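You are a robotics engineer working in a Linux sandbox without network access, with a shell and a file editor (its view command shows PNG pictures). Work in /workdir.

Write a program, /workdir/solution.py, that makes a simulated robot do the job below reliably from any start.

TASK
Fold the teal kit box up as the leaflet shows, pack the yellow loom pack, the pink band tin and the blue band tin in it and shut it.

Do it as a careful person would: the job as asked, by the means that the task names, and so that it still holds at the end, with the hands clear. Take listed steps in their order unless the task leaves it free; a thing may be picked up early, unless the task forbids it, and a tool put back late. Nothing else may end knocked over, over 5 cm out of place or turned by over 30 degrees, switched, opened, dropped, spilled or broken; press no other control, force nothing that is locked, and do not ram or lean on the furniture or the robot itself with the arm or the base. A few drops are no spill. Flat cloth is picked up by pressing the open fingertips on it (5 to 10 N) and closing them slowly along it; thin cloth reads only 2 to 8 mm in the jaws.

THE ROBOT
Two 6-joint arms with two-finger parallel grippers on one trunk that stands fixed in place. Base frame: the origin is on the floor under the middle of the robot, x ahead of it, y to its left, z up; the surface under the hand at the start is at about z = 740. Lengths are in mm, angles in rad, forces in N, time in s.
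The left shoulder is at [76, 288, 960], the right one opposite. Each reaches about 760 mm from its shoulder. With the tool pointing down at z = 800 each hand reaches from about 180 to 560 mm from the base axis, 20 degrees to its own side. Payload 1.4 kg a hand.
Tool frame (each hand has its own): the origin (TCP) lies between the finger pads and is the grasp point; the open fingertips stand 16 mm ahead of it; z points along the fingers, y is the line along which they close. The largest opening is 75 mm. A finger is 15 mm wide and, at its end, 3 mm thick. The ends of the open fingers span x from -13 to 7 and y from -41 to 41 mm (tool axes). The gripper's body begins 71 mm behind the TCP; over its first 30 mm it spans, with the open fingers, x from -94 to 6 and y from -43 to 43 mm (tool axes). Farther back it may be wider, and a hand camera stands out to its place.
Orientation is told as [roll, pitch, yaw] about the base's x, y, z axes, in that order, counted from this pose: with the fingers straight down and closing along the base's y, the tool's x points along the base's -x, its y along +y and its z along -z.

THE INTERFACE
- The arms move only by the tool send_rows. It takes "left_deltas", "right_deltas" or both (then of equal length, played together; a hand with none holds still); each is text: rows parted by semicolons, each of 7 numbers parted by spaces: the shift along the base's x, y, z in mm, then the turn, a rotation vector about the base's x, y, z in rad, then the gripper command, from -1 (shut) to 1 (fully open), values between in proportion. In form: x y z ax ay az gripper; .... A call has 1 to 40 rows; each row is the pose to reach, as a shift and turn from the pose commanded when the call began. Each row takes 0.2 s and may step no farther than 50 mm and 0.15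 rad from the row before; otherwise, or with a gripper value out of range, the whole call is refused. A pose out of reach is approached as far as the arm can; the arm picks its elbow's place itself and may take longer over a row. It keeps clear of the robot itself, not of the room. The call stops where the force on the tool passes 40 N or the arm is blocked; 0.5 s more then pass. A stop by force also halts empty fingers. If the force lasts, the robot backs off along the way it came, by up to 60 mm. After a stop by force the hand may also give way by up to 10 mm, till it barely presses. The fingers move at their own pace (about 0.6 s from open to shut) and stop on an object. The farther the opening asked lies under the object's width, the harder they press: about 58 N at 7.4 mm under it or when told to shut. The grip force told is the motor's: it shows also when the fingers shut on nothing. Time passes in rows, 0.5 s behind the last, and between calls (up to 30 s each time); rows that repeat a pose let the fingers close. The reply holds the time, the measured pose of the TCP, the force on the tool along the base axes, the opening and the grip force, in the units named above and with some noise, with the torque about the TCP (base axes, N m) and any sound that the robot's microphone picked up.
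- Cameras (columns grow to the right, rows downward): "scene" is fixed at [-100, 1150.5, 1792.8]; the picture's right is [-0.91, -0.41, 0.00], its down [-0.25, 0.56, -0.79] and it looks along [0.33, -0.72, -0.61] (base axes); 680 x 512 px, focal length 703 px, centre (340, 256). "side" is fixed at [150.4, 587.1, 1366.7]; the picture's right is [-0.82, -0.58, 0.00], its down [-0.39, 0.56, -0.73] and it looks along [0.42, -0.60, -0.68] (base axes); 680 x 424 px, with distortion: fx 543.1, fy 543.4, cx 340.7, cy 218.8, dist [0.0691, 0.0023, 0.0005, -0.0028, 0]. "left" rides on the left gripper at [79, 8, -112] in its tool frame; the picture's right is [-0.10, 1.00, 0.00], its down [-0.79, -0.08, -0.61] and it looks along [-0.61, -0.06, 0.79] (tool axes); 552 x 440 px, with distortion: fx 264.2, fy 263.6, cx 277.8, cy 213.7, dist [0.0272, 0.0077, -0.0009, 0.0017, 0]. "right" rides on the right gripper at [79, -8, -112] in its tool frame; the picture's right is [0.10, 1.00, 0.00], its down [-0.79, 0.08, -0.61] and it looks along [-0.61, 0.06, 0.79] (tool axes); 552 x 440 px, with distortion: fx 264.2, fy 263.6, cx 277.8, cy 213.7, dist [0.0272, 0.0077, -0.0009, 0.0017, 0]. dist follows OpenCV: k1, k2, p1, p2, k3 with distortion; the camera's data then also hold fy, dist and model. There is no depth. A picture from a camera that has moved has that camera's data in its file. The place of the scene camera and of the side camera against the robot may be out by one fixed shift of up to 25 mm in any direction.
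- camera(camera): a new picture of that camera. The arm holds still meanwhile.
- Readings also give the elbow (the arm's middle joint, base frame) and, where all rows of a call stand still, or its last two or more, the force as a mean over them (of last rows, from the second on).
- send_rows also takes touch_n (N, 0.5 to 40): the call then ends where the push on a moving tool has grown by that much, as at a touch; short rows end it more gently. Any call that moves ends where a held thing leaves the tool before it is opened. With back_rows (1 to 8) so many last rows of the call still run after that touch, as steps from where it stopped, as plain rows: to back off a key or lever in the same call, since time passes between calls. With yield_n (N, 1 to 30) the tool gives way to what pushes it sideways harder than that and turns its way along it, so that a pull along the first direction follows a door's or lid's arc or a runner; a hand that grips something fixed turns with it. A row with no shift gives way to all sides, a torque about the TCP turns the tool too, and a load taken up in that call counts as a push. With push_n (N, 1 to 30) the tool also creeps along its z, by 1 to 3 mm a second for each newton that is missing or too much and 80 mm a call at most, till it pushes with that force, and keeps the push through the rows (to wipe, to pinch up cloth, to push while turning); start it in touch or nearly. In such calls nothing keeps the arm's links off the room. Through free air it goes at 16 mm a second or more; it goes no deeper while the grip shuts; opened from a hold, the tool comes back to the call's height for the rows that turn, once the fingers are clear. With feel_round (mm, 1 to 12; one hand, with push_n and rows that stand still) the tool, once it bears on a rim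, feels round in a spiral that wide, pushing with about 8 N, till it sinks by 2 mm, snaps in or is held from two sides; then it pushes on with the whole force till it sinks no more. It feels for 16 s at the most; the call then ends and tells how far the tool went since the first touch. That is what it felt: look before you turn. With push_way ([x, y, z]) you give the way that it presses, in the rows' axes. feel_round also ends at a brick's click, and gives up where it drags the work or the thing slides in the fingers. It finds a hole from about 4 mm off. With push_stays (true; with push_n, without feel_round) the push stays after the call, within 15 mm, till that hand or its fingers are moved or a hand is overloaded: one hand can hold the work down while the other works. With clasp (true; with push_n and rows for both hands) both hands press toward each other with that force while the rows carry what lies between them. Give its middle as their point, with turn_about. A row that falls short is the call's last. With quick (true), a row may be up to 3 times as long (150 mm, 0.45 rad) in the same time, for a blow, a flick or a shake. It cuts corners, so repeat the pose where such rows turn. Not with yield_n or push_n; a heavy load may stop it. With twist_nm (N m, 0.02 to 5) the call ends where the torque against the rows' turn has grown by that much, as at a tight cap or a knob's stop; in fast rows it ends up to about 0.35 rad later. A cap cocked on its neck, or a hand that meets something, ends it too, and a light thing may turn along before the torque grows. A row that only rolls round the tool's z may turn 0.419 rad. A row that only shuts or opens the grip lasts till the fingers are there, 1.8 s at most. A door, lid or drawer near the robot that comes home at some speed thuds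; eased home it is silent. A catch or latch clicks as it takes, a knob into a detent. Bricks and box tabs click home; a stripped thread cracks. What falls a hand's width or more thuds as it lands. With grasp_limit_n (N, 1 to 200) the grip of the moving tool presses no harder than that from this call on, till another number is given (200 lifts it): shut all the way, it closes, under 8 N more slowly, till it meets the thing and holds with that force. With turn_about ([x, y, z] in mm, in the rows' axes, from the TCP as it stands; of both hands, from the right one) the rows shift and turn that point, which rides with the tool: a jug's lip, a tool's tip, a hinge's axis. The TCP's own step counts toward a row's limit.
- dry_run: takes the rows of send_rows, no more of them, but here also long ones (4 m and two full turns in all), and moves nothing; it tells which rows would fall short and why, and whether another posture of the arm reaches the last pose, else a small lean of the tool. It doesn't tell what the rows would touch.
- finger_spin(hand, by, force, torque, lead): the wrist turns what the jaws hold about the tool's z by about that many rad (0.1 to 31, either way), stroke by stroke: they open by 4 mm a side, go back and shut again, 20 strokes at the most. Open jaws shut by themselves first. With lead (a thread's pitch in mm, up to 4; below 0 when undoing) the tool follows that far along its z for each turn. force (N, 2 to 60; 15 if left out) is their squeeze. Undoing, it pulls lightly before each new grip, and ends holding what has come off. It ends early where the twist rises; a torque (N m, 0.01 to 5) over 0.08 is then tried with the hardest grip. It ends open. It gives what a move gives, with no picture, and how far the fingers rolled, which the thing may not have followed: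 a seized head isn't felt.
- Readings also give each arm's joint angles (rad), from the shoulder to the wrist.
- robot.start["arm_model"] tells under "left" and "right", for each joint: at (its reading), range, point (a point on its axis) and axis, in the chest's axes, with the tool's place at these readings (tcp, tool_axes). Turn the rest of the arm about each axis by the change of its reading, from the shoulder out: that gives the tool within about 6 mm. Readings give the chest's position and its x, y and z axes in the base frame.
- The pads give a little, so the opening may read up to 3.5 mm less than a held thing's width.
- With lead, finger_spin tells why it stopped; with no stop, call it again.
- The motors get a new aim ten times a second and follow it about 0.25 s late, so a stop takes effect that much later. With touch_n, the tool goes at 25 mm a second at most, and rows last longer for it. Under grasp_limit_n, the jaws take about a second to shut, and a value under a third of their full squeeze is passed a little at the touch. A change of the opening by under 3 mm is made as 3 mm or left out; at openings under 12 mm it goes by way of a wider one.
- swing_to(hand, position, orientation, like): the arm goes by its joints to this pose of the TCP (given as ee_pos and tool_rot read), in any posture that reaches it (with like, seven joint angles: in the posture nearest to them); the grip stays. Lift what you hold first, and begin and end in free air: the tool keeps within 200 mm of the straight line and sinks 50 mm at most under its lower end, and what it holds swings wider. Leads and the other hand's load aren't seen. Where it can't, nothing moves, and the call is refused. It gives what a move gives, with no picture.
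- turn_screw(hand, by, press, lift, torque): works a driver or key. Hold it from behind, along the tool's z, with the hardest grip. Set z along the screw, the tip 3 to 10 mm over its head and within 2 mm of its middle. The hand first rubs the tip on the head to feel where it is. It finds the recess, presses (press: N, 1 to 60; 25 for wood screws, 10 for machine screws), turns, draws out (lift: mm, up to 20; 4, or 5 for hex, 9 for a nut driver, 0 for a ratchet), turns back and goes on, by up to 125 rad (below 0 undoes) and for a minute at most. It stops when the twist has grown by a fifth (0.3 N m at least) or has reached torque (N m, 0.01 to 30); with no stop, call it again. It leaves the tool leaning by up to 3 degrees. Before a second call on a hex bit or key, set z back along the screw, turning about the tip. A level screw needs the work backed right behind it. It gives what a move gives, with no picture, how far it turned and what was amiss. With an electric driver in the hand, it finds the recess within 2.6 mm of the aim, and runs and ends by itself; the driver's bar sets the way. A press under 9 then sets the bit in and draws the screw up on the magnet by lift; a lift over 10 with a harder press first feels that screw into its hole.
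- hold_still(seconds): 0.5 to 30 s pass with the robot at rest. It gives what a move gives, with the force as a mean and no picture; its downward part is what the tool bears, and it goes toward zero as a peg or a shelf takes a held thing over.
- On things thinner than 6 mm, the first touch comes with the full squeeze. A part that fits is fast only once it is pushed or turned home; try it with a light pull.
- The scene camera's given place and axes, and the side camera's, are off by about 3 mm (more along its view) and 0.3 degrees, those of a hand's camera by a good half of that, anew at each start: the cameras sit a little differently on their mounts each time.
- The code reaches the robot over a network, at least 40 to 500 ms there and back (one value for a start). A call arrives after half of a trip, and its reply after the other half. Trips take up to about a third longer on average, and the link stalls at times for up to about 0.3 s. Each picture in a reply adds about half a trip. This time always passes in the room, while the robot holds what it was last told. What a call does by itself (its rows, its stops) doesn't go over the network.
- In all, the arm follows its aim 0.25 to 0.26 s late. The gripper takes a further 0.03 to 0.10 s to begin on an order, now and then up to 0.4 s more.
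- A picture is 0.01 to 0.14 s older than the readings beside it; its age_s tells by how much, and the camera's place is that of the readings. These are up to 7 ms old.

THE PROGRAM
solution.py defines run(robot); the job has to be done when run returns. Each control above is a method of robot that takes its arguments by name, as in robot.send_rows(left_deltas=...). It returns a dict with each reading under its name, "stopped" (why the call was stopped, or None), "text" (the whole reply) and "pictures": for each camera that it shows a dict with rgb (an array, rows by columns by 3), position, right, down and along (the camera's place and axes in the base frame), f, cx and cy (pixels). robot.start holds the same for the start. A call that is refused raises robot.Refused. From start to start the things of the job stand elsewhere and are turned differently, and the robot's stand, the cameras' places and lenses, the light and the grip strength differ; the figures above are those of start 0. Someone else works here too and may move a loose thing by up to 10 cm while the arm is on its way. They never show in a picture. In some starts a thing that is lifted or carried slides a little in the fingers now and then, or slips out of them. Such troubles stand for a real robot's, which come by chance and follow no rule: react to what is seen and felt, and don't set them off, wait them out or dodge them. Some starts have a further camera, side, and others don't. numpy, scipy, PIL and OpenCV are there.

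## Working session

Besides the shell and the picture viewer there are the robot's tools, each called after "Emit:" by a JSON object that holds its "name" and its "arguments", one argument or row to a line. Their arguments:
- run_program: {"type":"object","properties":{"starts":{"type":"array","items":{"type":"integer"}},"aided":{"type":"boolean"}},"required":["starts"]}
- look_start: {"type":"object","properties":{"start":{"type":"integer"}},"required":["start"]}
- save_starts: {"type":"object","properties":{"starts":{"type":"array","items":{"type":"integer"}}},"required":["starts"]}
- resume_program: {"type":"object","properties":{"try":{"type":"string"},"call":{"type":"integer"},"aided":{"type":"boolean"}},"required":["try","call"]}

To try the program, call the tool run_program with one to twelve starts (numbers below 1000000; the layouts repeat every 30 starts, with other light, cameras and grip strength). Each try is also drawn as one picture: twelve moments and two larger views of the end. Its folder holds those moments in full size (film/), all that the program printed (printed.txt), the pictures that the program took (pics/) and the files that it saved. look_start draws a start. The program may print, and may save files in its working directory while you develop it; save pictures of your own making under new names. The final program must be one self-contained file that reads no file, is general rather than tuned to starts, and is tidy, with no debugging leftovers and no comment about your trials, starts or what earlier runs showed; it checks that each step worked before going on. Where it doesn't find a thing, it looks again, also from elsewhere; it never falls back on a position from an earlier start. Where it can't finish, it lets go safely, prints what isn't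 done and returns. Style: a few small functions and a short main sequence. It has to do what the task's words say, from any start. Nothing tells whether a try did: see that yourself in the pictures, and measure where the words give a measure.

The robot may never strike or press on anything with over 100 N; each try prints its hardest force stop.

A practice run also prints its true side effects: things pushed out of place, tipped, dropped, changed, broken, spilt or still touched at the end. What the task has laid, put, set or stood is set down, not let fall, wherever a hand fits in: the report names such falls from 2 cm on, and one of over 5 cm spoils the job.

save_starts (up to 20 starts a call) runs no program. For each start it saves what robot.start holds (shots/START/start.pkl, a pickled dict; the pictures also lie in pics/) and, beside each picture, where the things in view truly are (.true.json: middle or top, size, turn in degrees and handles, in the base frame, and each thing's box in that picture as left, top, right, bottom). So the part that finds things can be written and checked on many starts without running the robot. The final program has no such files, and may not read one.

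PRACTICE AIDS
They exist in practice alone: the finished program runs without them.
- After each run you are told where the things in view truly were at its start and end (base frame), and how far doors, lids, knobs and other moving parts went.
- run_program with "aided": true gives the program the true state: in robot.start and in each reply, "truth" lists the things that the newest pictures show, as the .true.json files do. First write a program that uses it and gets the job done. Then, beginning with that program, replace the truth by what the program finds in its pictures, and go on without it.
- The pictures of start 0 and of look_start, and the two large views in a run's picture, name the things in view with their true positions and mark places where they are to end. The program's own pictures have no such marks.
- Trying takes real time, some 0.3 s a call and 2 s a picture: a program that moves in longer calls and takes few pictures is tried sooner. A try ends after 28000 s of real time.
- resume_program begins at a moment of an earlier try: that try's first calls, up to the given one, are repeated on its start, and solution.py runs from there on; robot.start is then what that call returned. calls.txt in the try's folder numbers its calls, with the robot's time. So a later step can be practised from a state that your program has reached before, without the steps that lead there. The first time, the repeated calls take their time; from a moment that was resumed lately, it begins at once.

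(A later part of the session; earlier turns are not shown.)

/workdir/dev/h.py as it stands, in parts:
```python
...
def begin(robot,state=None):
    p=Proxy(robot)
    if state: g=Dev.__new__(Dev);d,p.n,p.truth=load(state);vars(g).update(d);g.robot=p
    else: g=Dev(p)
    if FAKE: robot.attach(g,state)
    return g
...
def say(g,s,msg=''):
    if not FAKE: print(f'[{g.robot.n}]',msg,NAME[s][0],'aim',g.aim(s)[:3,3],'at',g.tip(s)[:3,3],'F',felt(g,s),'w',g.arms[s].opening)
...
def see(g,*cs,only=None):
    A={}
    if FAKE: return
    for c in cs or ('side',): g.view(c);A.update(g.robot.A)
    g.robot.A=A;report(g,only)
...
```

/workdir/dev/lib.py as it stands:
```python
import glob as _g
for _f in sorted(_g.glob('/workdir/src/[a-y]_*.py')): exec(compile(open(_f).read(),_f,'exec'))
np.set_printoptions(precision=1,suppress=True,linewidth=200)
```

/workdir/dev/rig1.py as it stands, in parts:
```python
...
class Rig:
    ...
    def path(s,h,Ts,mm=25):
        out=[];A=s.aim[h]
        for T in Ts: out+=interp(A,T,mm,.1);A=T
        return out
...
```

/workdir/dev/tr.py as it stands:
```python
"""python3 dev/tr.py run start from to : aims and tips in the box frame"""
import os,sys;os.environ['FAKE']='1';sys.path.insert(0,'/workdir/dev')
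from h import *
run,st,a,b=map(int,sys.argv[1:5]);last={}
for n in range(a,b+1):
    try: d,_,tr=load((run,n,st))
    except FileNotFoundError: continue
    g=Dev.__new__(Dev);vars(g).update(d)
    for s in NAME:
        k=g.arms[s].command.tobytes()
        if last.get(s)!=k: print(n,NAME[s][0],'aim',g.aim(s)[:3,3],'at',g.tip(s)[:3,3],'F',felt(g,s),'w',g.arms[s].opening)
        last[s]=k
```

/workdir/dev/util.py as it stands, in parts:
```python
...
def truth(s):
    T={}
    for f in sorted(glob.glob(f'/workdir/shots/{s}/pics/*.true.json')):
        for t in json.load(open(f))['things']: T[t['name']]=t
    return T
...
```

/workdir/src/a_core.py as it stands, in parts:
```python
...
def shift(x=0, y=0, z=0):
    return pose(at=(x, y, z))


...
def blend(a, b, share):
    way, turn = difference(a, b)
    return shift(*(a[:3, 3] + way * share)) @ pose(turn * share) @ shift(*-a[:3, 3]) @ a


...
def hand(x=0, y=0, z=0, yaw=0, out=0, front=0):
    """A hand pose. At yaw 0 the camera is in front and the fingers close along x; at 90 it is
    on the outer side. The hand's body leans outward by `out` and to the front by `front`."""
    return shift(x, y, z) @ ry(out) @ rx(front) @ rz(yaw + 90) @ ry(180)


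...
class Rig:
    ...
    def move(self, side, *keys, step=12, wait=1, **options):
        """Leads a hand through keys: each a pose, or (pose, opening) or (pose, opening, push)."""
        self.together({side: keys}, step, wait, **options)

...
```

View /workdir/pics/a.png

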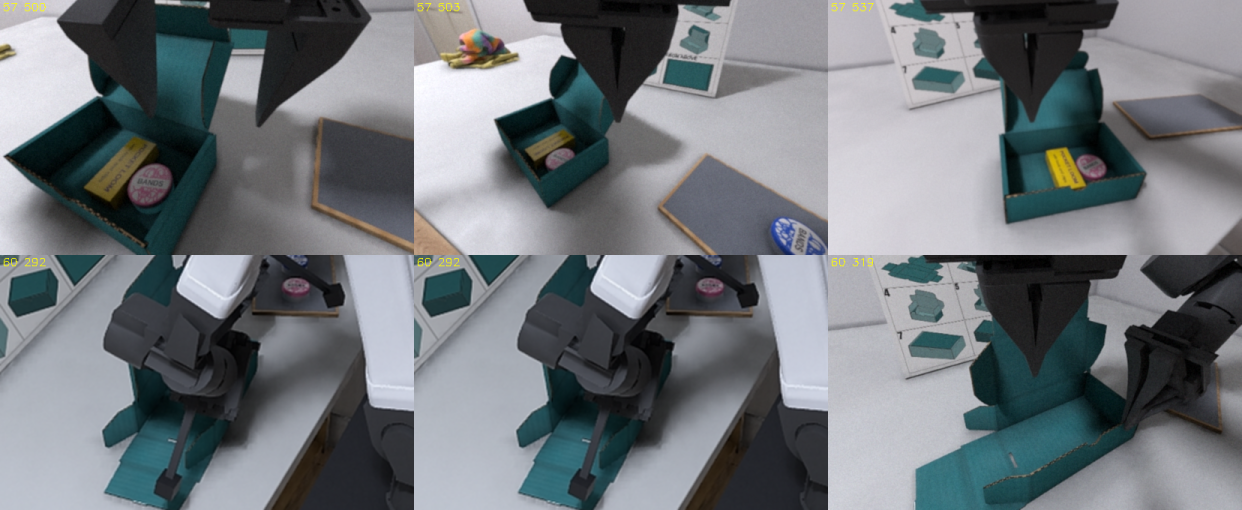

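```bash
cd /workdir && python3 dev/tr.py 109 57 483 500 | grep " r "; python3 dev/tr.py 109 60 261 273 | grep " r "; cat > solution.py <<'E'
import sys;sys.path.insert(0,'/workdir/dev')
from h import *
@main
def run(robot):
    g=begin(robot,(109,487,57));name='pink band tin'
    x, yaw, least, most = SLOTS[name]
    lean = np.clip(-np.degrees(np.arcsin(g.aim(RIGHT)[2, 0])), least, most);print(lean,-np.degrees(np.arcsin(g.aim(RIGHT)[2, 0])))
    slot = shift(x, 3) @ rz(yaw) @ hand(z=CARD + 3, front=lean)
    over, beside = shift(z=64) @ slot, shift(185 - x, -20, 60) @ slot
    see(g,'scene',only='x')
    for k in (beside,*[blend(beside,shift(0,-15)@over,s/4) for s in (1,2,3,4)]):
        g.move(RIGHT,k,step=20,wait=0);say(g,RIGHT);see(g,'scene',only='x');print(g.robot.truth[name]['centre'])
E
```

```text
483 r aim [169.1  43.6  12.5] at [170.4  42.2  12.3] F [-0.2  0.4 -0.2] w 41.0
487 r aim [169.1  43.6  57.5] at [169.   43.   55.3] F [-0.1  0.   1.1] w 41.0
489 r aim [-46.    3.   68.5] at [-45.5   4.2  68. ] F [-0.3  0.2  0.2] w 40.6
491 r aim [-46.    3.   34.5] at [-46.2   5.5  33.7] F [ 0.3 -0.2  0.4] w 40.6
493 r aim [-46.    3.    4.5] at [-50.3   7.5  13.9] F [-0.8  0.3 -4.5] w 40.6
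495 r aim [-46.    3.   44.5] at [-44.9   3.6  43.7] F [ 0.1  0.1 -0. ] w 55.0
497 r aim [-46.    3.   68.5] at [-44.6   0.6  66.3] F [0.3 0.1 0.2] w 55.0
499 r aim [ 10.  15. 105.] at [ 10.9  13.6 102.9] F [-0.  -0.1  0.6] w 74.9
261 r aim [ 71.  -57.4 165. ] at [ 71.2 -58.8 163.7] F [ 0.2 -0.1  0.2] w 0.0
263 r aim [114. 100.  14.] at [115.4  97.7  13.9] F [-0.3  0.  -0.4] w 0.0
265 r aim [47. 38.  9.] at [46.2 43.5 14.3] F [-0.   0.4 -0.2] w 0.0
267 r aim [65.  0. 65.] at [66.8 -2.3 61.1] F [ 0.5 -0.4  0.9] w 0.0
269 r aim [112. -95.  22.] at [112.9 -95.   21.6] F [ 0.2 -0.3 -0. ] w 0.0
271 r aim [ 42. -36.  22.] at [ 42.  -40.2  23.1] F [-1.8 -1.2 -1.6] w 0.0
273 r aim [ 70. -15.  75.] at [ 68.9 -14.8  75.1] F [ 0.4 -0.1  0.2] w 0.0
```

Emit:
{"name": "resume_program", "arguments": {
  "try": "109_start57",
  "call": 487,
  "aided": true
}}

```text
start 57: the program ran to its end; ended at 759 s after 16 calls; force stops 0; side effects: kit tin pink is still touched; picture: runs/110_start57/film.png
truly, at the start (base frame, mm): teal kit box middle [404.0, 126.0, 741.0], turned -92.0 degrees; yellow loom pack middle [371.0, -232.0, 758.0], turned 163.0 degrees; teal kit box inside top [408.0, 126.0, 742.0], turned -92.0 degrees; pink band tin middle [414.0, -88.0, 759.0], turned 163.0 degrees; blue band tin middle [393.0, -160.0, 759.0], turned 163.0 degrees; party goods board middle [393.0, -160.0, 745.0], turned 163.0 degrees; teal kit box front wall middle [328.0, 129.0, 741.0], turned to 0.0 degrees (shut 90.0, open 0.0); teal kit box left front ear middle [334.0, 235.0, 741.0], turned to -0.0 degrees (shut 90.0, open 0.0); teal kit box left outer wall middle [408.0, 237.0, 741.0], turned to -0.0 degrees (shut 90.0, open 0.0); teal kit box left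 wall top middle [409.0, 265.0, 741.0], turned to 0.0 degrees (shut 90.0, open 0.0); teal kit box back wall middle [480.0, 123.0, 741.0], turned to -0.0 degrees (shut 90.0, open 0.0); teal kit box right inner wall middle [397.0, -38.0, 741.0], turned to -0.1 degrees (shut 90.0, open 0.0); teal kit box left inner wall middle [410.0, 291.0, 741.0], turned to 0.0 degrees (shut 90.0, open 0.0); teal kit box left back ear middle [482.0, 229.0, 741.0], turned to 0.0 degrees (shut 90.0, open 0.0); teal kit box right front ear middle [325.0, 24.0, 741.0], turned to -0.0 degrees (shut 90.0, open 0.0); teal kit box right outer wall middle [399.0, 16.0, 741.0], turned to 0.0 degrees (shut 90.0, open 0.0)
truly, at the end (base frame, mm): teal kit box middle [365.0, 78.0, 741.0], turned -86.0 degrees; yellow loom pack middle [364.0, 78.0, 752.0], turned -176.0 degrees; teal kit box inside top [369.0, 78.0, 742.0], turned -86.0 degrees; pink band tin middle [351.0, 125.0, 812.0], turned -90.0 degrees; blue band tin middle [396.0, -159.0, 757.0], turned 162.0 degrees; teal kit box left wall top middle [360.0, 162.0, 791.0], turned to 95.2 degrees (shut 90.0, open 0.0); teal kit box left inner wall middle [360.0, 159.0, 766.0], turned to 84.0 degrees (shut 90.0, open 0.0); teal kit box left outer wall middle [360.0, 164.0, 766.0], turned to 89.5 degrees (shut 90.0, open 0.0); teal kit box left front ear middle [331.0, 160.0, 765.0], turned to 89.4 degrees (shut 90.0, open 0.0); teal kit box front wall middle [314.0, 75.0, 766.0], turned to 89.2 degrees (shut 90.0, open 0.0); teal kit box left back ear middle [389.0, 163.0, 765.0], turned to 89.4 degrees (shut 90.0, open 0.0); teal kit box back wall middle [417.0, 81.0, 766.0], turned to 89.2 degrees (shut 90.0, open 0.0); teal kit box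 left lid wing middle [438.0, 159.0, 839.0], turned to 95.1 degrees (shut 90.0, open 0.0); teal kit box lid middle [454.0, 84.0, 825.0], turned to -46.6 degrees (shut 90.0, open 0.0); teal kit box right wall top middle [371.0, -6.0, 791.0], turned to 94.7 degrees (shut 90.0, open 0.0); teal kit box right inner wall middle [371.0, -3.0, 766.0], turned to 84.4 degrees (shut 90.0, open 0.0)
truly, parts that move: teal kit box front wall turns from 90 (shut) to 0 (open) degrees: 0 at the start, 0 to 90.3 on the way, 89.2 at the end; teal kit box left front ear turns from 90 (shut) to 0 (open) degrees: -0 at the start, -0.1 to 172 on the way, 89.4 at the end; teal kit box left outer wall turns from 90 (shut) to 0 (open) degrees: -0 at the start, -0.1 to 90.5 on the way, 89.5 at the end; teal kit box left wall top turns from 90 (shut) to 0 (open) degrees: 0 at the start, -0.3 to 100.8 on the way, 95.2 at the end; teal kit box back wall turns from 90 (shut) to 0 (open) degrees: -0 at the start, -0 to 165.5 on the way, 89.2 at the end; teal kit box right inner wall turns from 90 (shut) to 0 (open) degrees: -0.1 at the start, -0.1 to 99.5 on the way, 84.4 at the end; teal kit box left inner wall turns from 90 (shut) to 0 (open) degrees: 0 at the start, 0 to 102.6 on the way, 84 at the end; teal kit box left back ear turns from 90 (shut) to 0 (open) degrees: 0 at the start, -73.4 to 172 on the way, 89.4 at the end
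finished
```

```bash
cd /workdir && cut -c1-200 runs/110_start57/log.txt | head -40; R=220 C='[375,60,800.]' python3 dev/pm.py 110:57:488 110:57:491 110:57:494 110:57:497 110:57:500 110:57:503
```

```text
24.999999999999986 24.999999999999986
[488] box [ 1. -1.  0.] 0 tilt 0 
[490]  r aim [185.  -17.   64.5] at [185.3 -19.   64.2] F [-0.   0.3 -0.1] w 41.0
[491] box [ 1. -1.  0.] 0 tilt 0 
[358.0, -104.0, 810.0]
[493]  r aim [127.3 -15.7  65.5] at [126.7 -11.5  63.4] F [ 0.5 -0.4  1.6] w 41.0
[494] box [ 1. -1.  0.] 0 tilt 0 
[363.0, -47.0, 808.0]
[496]  r aim [ 69.5 -14.5  66.5] at [ 70.2 -12.6  65. ] F [ 0.1 -0.1  0.7] w 41.0
[497] box [ 1. -1.  0.] 0 tilt 0 
[358.0, 10.0, 810.0]
[499]  r aim [ 11.7 -13.2  67.5] at [ 13.1 -12.1  66.3] F [ 0.  -0.3  0.4] w 41.0
[500] box [ 1. -1.  0.] 0 tilt 0 
[355.0, 67.0, 811.0]
[502]  r aim [-46.  -12.   68.5] at [-45.2 -12.1  67.3] F [-0.1  0.   0.4] w 41.0
[503] box [ 1. -1.  0.] 0 tilt 0 
[351.0, 125.0, 812.0]
```

View /workdir/pics/a.png

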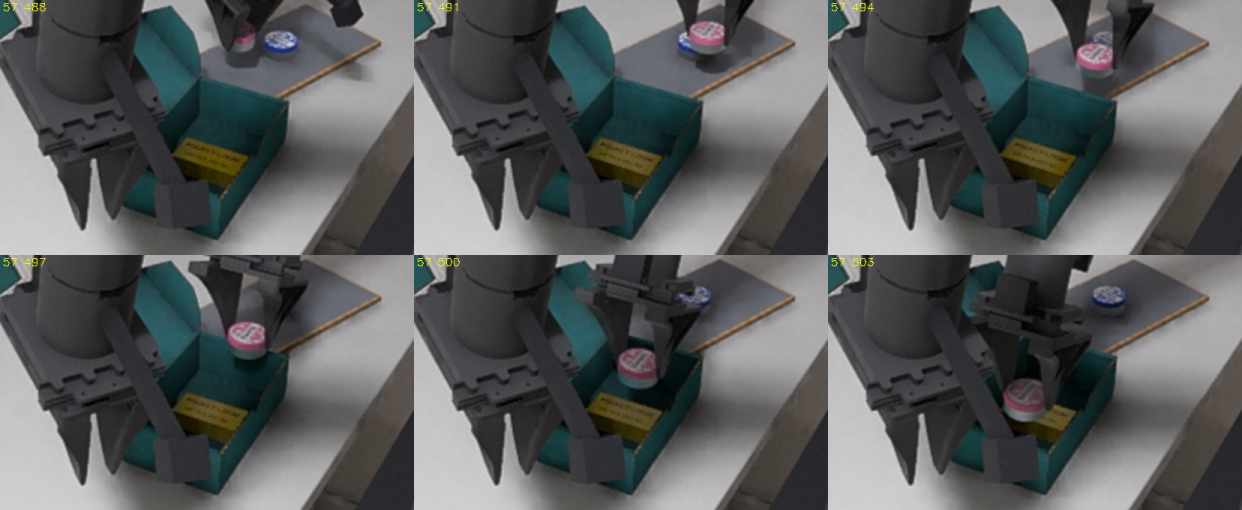

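```bash
cd /workdir && cat > solution.py <<'E'
import sys;sys.path.insert(0,'/workdir/dev')
from h import *
@main
def run(robot):
    g=begin(robot,(109,487,57));name='pink band tin'
    x, yaw, least, most = SLOTS[name]
    slot = shift(x, 3) @ rz(yaw) @ hand(z=CARD + 3, front=25)
    over, beside = shift(z=64) @ slot, shift(185 - x, -20, 60) @ slot
    g.move(RIGHT, beside, shift(0, -15) @ over, over, step=20);say(g,RIGHT);see(g,'scene',only='x');print(g.robot.truth[name]['centre'])
E
```

```text
(no output)
```

Emit:
{"name": "resume_program", "arguments": {
  "try": "109_start57",
  "call": 487,
  "aided": true
}}

```text
start 57: the program ran to its end; ended at 752 s after 3 calls; force stops 0; side effects: kit tin pink is still touched; picture: runs/111_start57/film.png
truly, at the start (base frame, mm): teal kit box middle [404.0, 126.0, 741.0], turned -92.0 degrees; yellow loom pack middle [371.0, -232.0, 758.0], turned 163.0 degrees; teal kit box inside top [408.0, 126.0, 742.0], turned -92.0 degrees; pink band tin middle [414.0, -88.0, 759.0], turned 163.0 degrees; blue band tin middle [393.0, -160.0, 759.0], turned 163.0 degrees; party goods board middle [393.0, -160.0, 745.0], turned 163.0 degrees; teal kit box front wall middle [328.0, 129.0, 741.0], turned to 0.0 degrees (shut 90.0, open 0.0); teal kit box left front ear middle [334.0, 235.0, 741.0], turned to -0.0 degrees (shut 90.0, open 0.0); teal kit box left outer wall middle [408.0, 237.0, 741.0], turned to -0.0 degrees (shut 90.0, open 0.0); teal kit box left wall top middle [409.0, 265.0, 741.0], turned to 0.0 degrees (shut 90.0, open 0.0); teal kit box back wall middle [480.0, 123.0, 741.0], turned to -0.0 degrees (shut 90.0, open 0.0); teal kit box right inner wall middle [397.0, -38.0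, 741.0], turned to -0.1 degrees (shut 90.0, open 0.0); teal kit box left inner wall middle [410.0, 291.0, 741.0], turned to 0.0 degrees (shut 90.0, open 0.0); teal kit box left back ear middle [482.0, 229.0, 741.0], turned to 0.0 degrees (shut 90.0, open 0.0); teal kit box right front ear middle [325.0, 24.0, 741.0], turned to -0.0 degrees (shut 90.0, open 0.0); teal kit box right outer wall middle [399.0, 16.0, 741.0], turned to 0.0 degrees (shut 90.0, open 0.0)
truly, at the end (base frame, mm): teal kit box middle [396.0, 179.0, 741.0], turned -110.0 degrees; yellow loom pack middle [393.0, 178.0, 752.0], turned 161.0 degrees; teal kit box inside top [400.0, 178.0, 742.0], turned -110.0 degrees; pink band tin middle [366.0, 126.0, 803.0], turned -89.0 degrees; blue band tin middle [396.0, -159.0, 757.0], turned 162.0 degrees; teal kit box right wall top middle [368.0, 100.0, 791.0], turned to 94.7 degrees (shut 90.0, open 0.0); teal kit box right inner wall middle [369.0, 103.0, 766.0], turned to 84.4 degrees (shut 90.0, open 0.0); teal kit box right outer wall middle [368.0, 98.0, 766.0], turned to 89.5 degrees (shut 90.0, open 0.0); teal kit box right back ear middle [396.0, 90.0, 765.0], turned to 89.4 degrees (shut 90.0, open 0.0); teal kit box right lid wing middle [444.0, 82.0, 839.0], turned to 94.2 degrees (shut 90.0, open 0.0); teal kit box front wall middle [348.0, 196.0, 766.0], turned to 89.3 degrees (shut 90.0, open 0.0); teal kit box back wall middle [445.0, 162.0, 766.0], turned to 89.2 degrees (shut 90.0, open 0.0); teal kit box lid middle [480.0, 150.0, 825.0], turned to -46.6 degrees (shut 90.0, open 0.0); teal kit box tuck flap middle [505.0, 141.0, 878.0], turned to 74.4 degrees (shut 90.0, open 0.0); teal kit box left wall top middle [424.0, 258.0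, 791.0], turned to 95.2 degrees (shut 90.0, open 0.0); teal kit box left inner wall middle [423.0, 255.0, 766.0], turned to 84.0 degrees (shut 90.0, open 0.0)
truly, parts that move: teal kit box front wall turns from 90 (shut) to 0 (open) degrees: 0 at the start, 0 to 89.3 on the way, 89.3 at the end; teal kit box left front ear turns from 90 (shut) to 0 (open) degrees: -0 at the start, -0 to -0 on the way, -0 at the end; teal kit box left outer wall turns from 90 (shut) to 0 (open) degrees: -0 at the start, -0 to 89.5 on the way, 89.5 at the end; teal kit box left wall top turns from 90 (shut) to 0 (open) degrees: 0 at the start, 0 to 95.2 on the way, 95.2 at the end; teal kit box back wall turns from 90 (shut) to 0 (open) degrees: -0 at the start, -0 to 89.2 on the way, 89.2 at the end; teal kit box right inner wall turns from 90 (shut) to 0 (open) degrees: -0.1 at the start, -0.1 to 84.4 on the way, 84.4 at the end; teal kit box left inner wall turns from 90 (shut) to 0 (open) degrees: 0 at the start, 0 to 84 on the way, 84 at the end; teal kit box left back ear turns from 90 (shut) to 0 (open) degrees: 0 at the start, 0 to 0 on the way, 0 at the end
finished
```

```bash
cd /workdir && cut -c1-200 runs/111_start57/log.txt | head; ls runs/111_start57/film; cat > solution.py <<'E'
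import sys;sys.path.insert(0,'/workdir/dev')
from h import *
@main
def run(robot):
    g=begin(robot,(109,263,60));side=RIGHT
    sweep = [hand(x, y, z, 0, out, front) for x, y, z, out, front in (
        (117, 58, 12, 42, 18), (114, 36, 11, 42, 20), (103, 20, 10, 40, 30),
        (86, 12, 9, 34, 40), (66, 15, 9, 26, 45), (52, 26, 9, 22, 45), (47, 38, 9, 22, 45))]
    see(g,'scene','right')
    for k in sweep:
        g.move(side,k,step=10,wait=0);say(g,RIGHT);see(g,'scene','right',only='bw rbe l rlw')
E
```

```text
[489]  r aim [-46.    3.   68.5] at [-45.5   4.2  68.1] F [-0.3  0.2  0.2] w 40.6
[490] box [-98.  37.   0.] -24 tilt 0 
[366.0, 126.0, 803.0]
00_742s.png
01_742s.png
02_742s.png
03_751s.png
04_751s.png
05_751s.png
06_751s.png
07_751s.png
08_751s.png
09_752s.png
10_752s.png
11_752s.png
```

Emit:
{"name": "resume_program", "arguments": {
  "try": "109_start60",
  "call": 263,
  "aided": true
}}

```text
start 60: the program ran to its end; ended at 331 s after 30 calls; force stops 0; side effects: kit box front is still touched; kit box right dust is still touched; picture: runs/112_start60/film.png
truly, at the start (base frame, mm): teal kit box middle [397.0, 58.0, 741.0], turned -69.0 degrees; yellow loom pack middle [430.0, -267.0, 759.0], turned -157.0 degrees; teal kit box inside top [401.0, 59.0, 742.0], turned -69.0 degrees; pink band tin middle [371.0, -130.0, 759.0], turned -157.0 degrees; blue band tin middle [401.0, -199.0, 759.0], turned -157.0 degrees; teal kit box front wall middle [326.0, 31.0, 741.0], turned to 0.0 degrees (shut 90.0, open 0.0); teal kit box left front ear middle [290.0, 129.0, 741.0], turned to 0.0 degrees (shut 90.0, open 0.0); party goods board middle [401.0, -198.0, 745.0], turned -157.0 degrees; teal kit box right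 front ear middle [365.0, -67.0, 741.0], turned to -0.1 degrees (shut 90.0, open 0.0); teal kit box left outer wall middle [357.0, 161.0, 741.0], turned to -0.0 degrees (shut 90.0, open 0.0); teal kit box left wall top middle [347.0, 187.0, 741.0], turned to 0.0 degrees (shut 90.0, open 0.0); teal kit box left inner wall middle [338.0, 212.0, 741.0], turned to 0.0 degrees (shut 90.0, open 0.0); teal kit box right outer wall middle [437.0, -46.0, 741.0], turned to -0.1 degrees (shut 90.0, open 0.0); teal kit box back wall middle [468.0, 85.0, 741.0], turned to -0.1 degrees (shut 90.0, open 0.0); teal kit box right inner wall middle [456.0, -96.0, 741.0], turned to -0.0 degrees (shut 90.0, open 0.0); teal kit box right wall top middle [446.0, -71.0, 741.0], turned to -0.0 degrees (shut 90.0, open 0.0)
truly, at the end (base frame, mm): teal kit box middle [388.0, 144.0, 741.0], turned -83.0 degrees; yellow loom pack middle [430.0, -266.0, 758.0], turned -156.0 degrees; teal kit box inside top [392.0, 144.0, 742.0], turned -83.0 degrees; pink band tin middle [368.0, -130.0, 757.0], turned -156.0 degrees; blue band tin middle [399.0, -198.0, 757.0], turned -156.0 degrees; teal kit box left front ear middle [333.0, 241.0, 764.0], turned to 25.1 degrees (shut 90.0, open 0.0); teal kit box back wall middle [440.0, 151.0, 766.0], turned to 86.9 degrees (shut 90.0, open 0.0); teal kit box right back ear middle [465.0, 51.0, 764.0], turned to -34.0 degrees (shut 90.0, open 0.0); teal kit box front wall middle [337.0, 137.0, 766.0], turned to 89.2 degrees (shut 90.0, open 0.0); teal kit box right outer wall middle [402.0, 34.0, 741.0], turned to 0.0 degrees (shut 90.0, open 0.0); teal kit box left outer wall middle [373.0, 254.0, 741.0], turned to 0.1 degrees (shut 90.0, open 0.0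); teal kit box right wall top middle [405.0, 7.0, 741.0], turned to 0.0 degrees (shut 90.0, open 0.0); teal kit box right front ear middle [350.0, 33.0, 764.0], turned to 0.5 degrees (shut 90.0, open 0.0); teal kit box right lid wing middle [457.0, 56.0, 842.0], turned to -1.1 degrees (shut 90.0, open 0.0); teal kit box lid middle [444.0, 151.0, 841.0], turned to -1.0 degrees (shut 90.0, open 0.0); teal kit box left wall top middle [370.0, 281.0, 741.0], turned to 0.2 degrees (shut 90.0, open 0.0)
truly, parts that move: teal kit box front wall turns from 90 (shut) to 0 (open) degrees: 0 at the start, 0 to 89.5 on the way, 89.2 at the end; teal kit box left front ear turns from 90 (shut) to 0 (open) degrees: 0 at the start, 0 to 84.8 on the way, 25.1 at the end; teal kit box right front ear turns from 90 (shut) to 0 (open) degrees: -0.1 at the start, -0.1 to 0.5 on the way, 0.5 at the end; teal kit box left outer wall turns from 90 (shut) to 0 (open) degrees: -0 at the start, -0.1 to 0.1 on the way, 0.1 at the end; teal kit box left wall top turns from 90 (shut) to 0 (open) degrees: 0 at the start, -0.4 to 0.6 on the way, 0.2 at the end; teal kit box left inner wall turns from 90 (shut) to 0 (open) degrees: 0 at the start, 0 to 0.5 on the way, 0.3 at the end; teal kit box right outer wall turns from 90 (shut) to 0 (open) degrees: -0.1 at the start, -0.1 to 1.1 on the way, 0 at the end; teal kit box back wall turns from 90 (shut) to 0 (open) degrees: -0.1 at the start, -0.1 to 164.8 on the way, 86.9 at the end
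finished
```

```bash
cd /workdir && cut -c1-200 runs/112_start60/log.txt | head -20; python3 dev/pm.py 112:60:265 112:60:269 112:60:273 112:60:277 111:57:f3 111:57:f6
```

```text
[265] box [-1. -2.  0.] 0 tilt 0 bw=95 fw=89 lfe=25 llw=37 rbe=-35
[267]  r aim [117.  58.  12.] at [118.3  56.3   9.3] F [-0.3  0.3 -0.1] w 0.0
[269] box [-1. -2.  0.] 0 tilt 0 rbe=-34
[271]  r aim [114.  36.  11.] at [115.3  34.9   8.5] F [-0.3  0.3 -0.5] w 0.0
[273] box [-1. -2.  0.] 0 tilt 0 rbe=-34
[275]  r aim [103.  20.  10.] at [103.2  19.7   9.1] F [-0.2  0.4 -0.2] w 0.0
[277] box [-1. -2.  0.] 0 tilt 0 rbe=-34
[279]  r aim [86. 12.  9.] at [85.8 12.5  9.6] F [ 0.5 -0.6  0.3] w 0.0
[281] box [-1. -2.  0.] 0 tilt 0 bw=95 rbe=-34
[283]  r aim [66. 15.  9.] at [66.6 16.1  9.2] F [ 0.2 -0.2  0.3] w 0.0
[285] box [-1. -2.  0.] 0 tilt 0 bw=95 rbe=-34
[287]  r aim [52. 26.  9.] at [51.8 25.3  9.4] F [-0.7  0.7 -0.8] w 0.0
[289] box [-1. -2.  0.] 0 tilt 0 bw=92 rbe=-34
[291]  r aim [47. 38.  9.] at [47.  37.2  9.3] F [-0.3  0.6 -0.6] w 0.0
[293] box [-1. -2.  0.] 0 tilt 0 bw=87 rbe=-34
```

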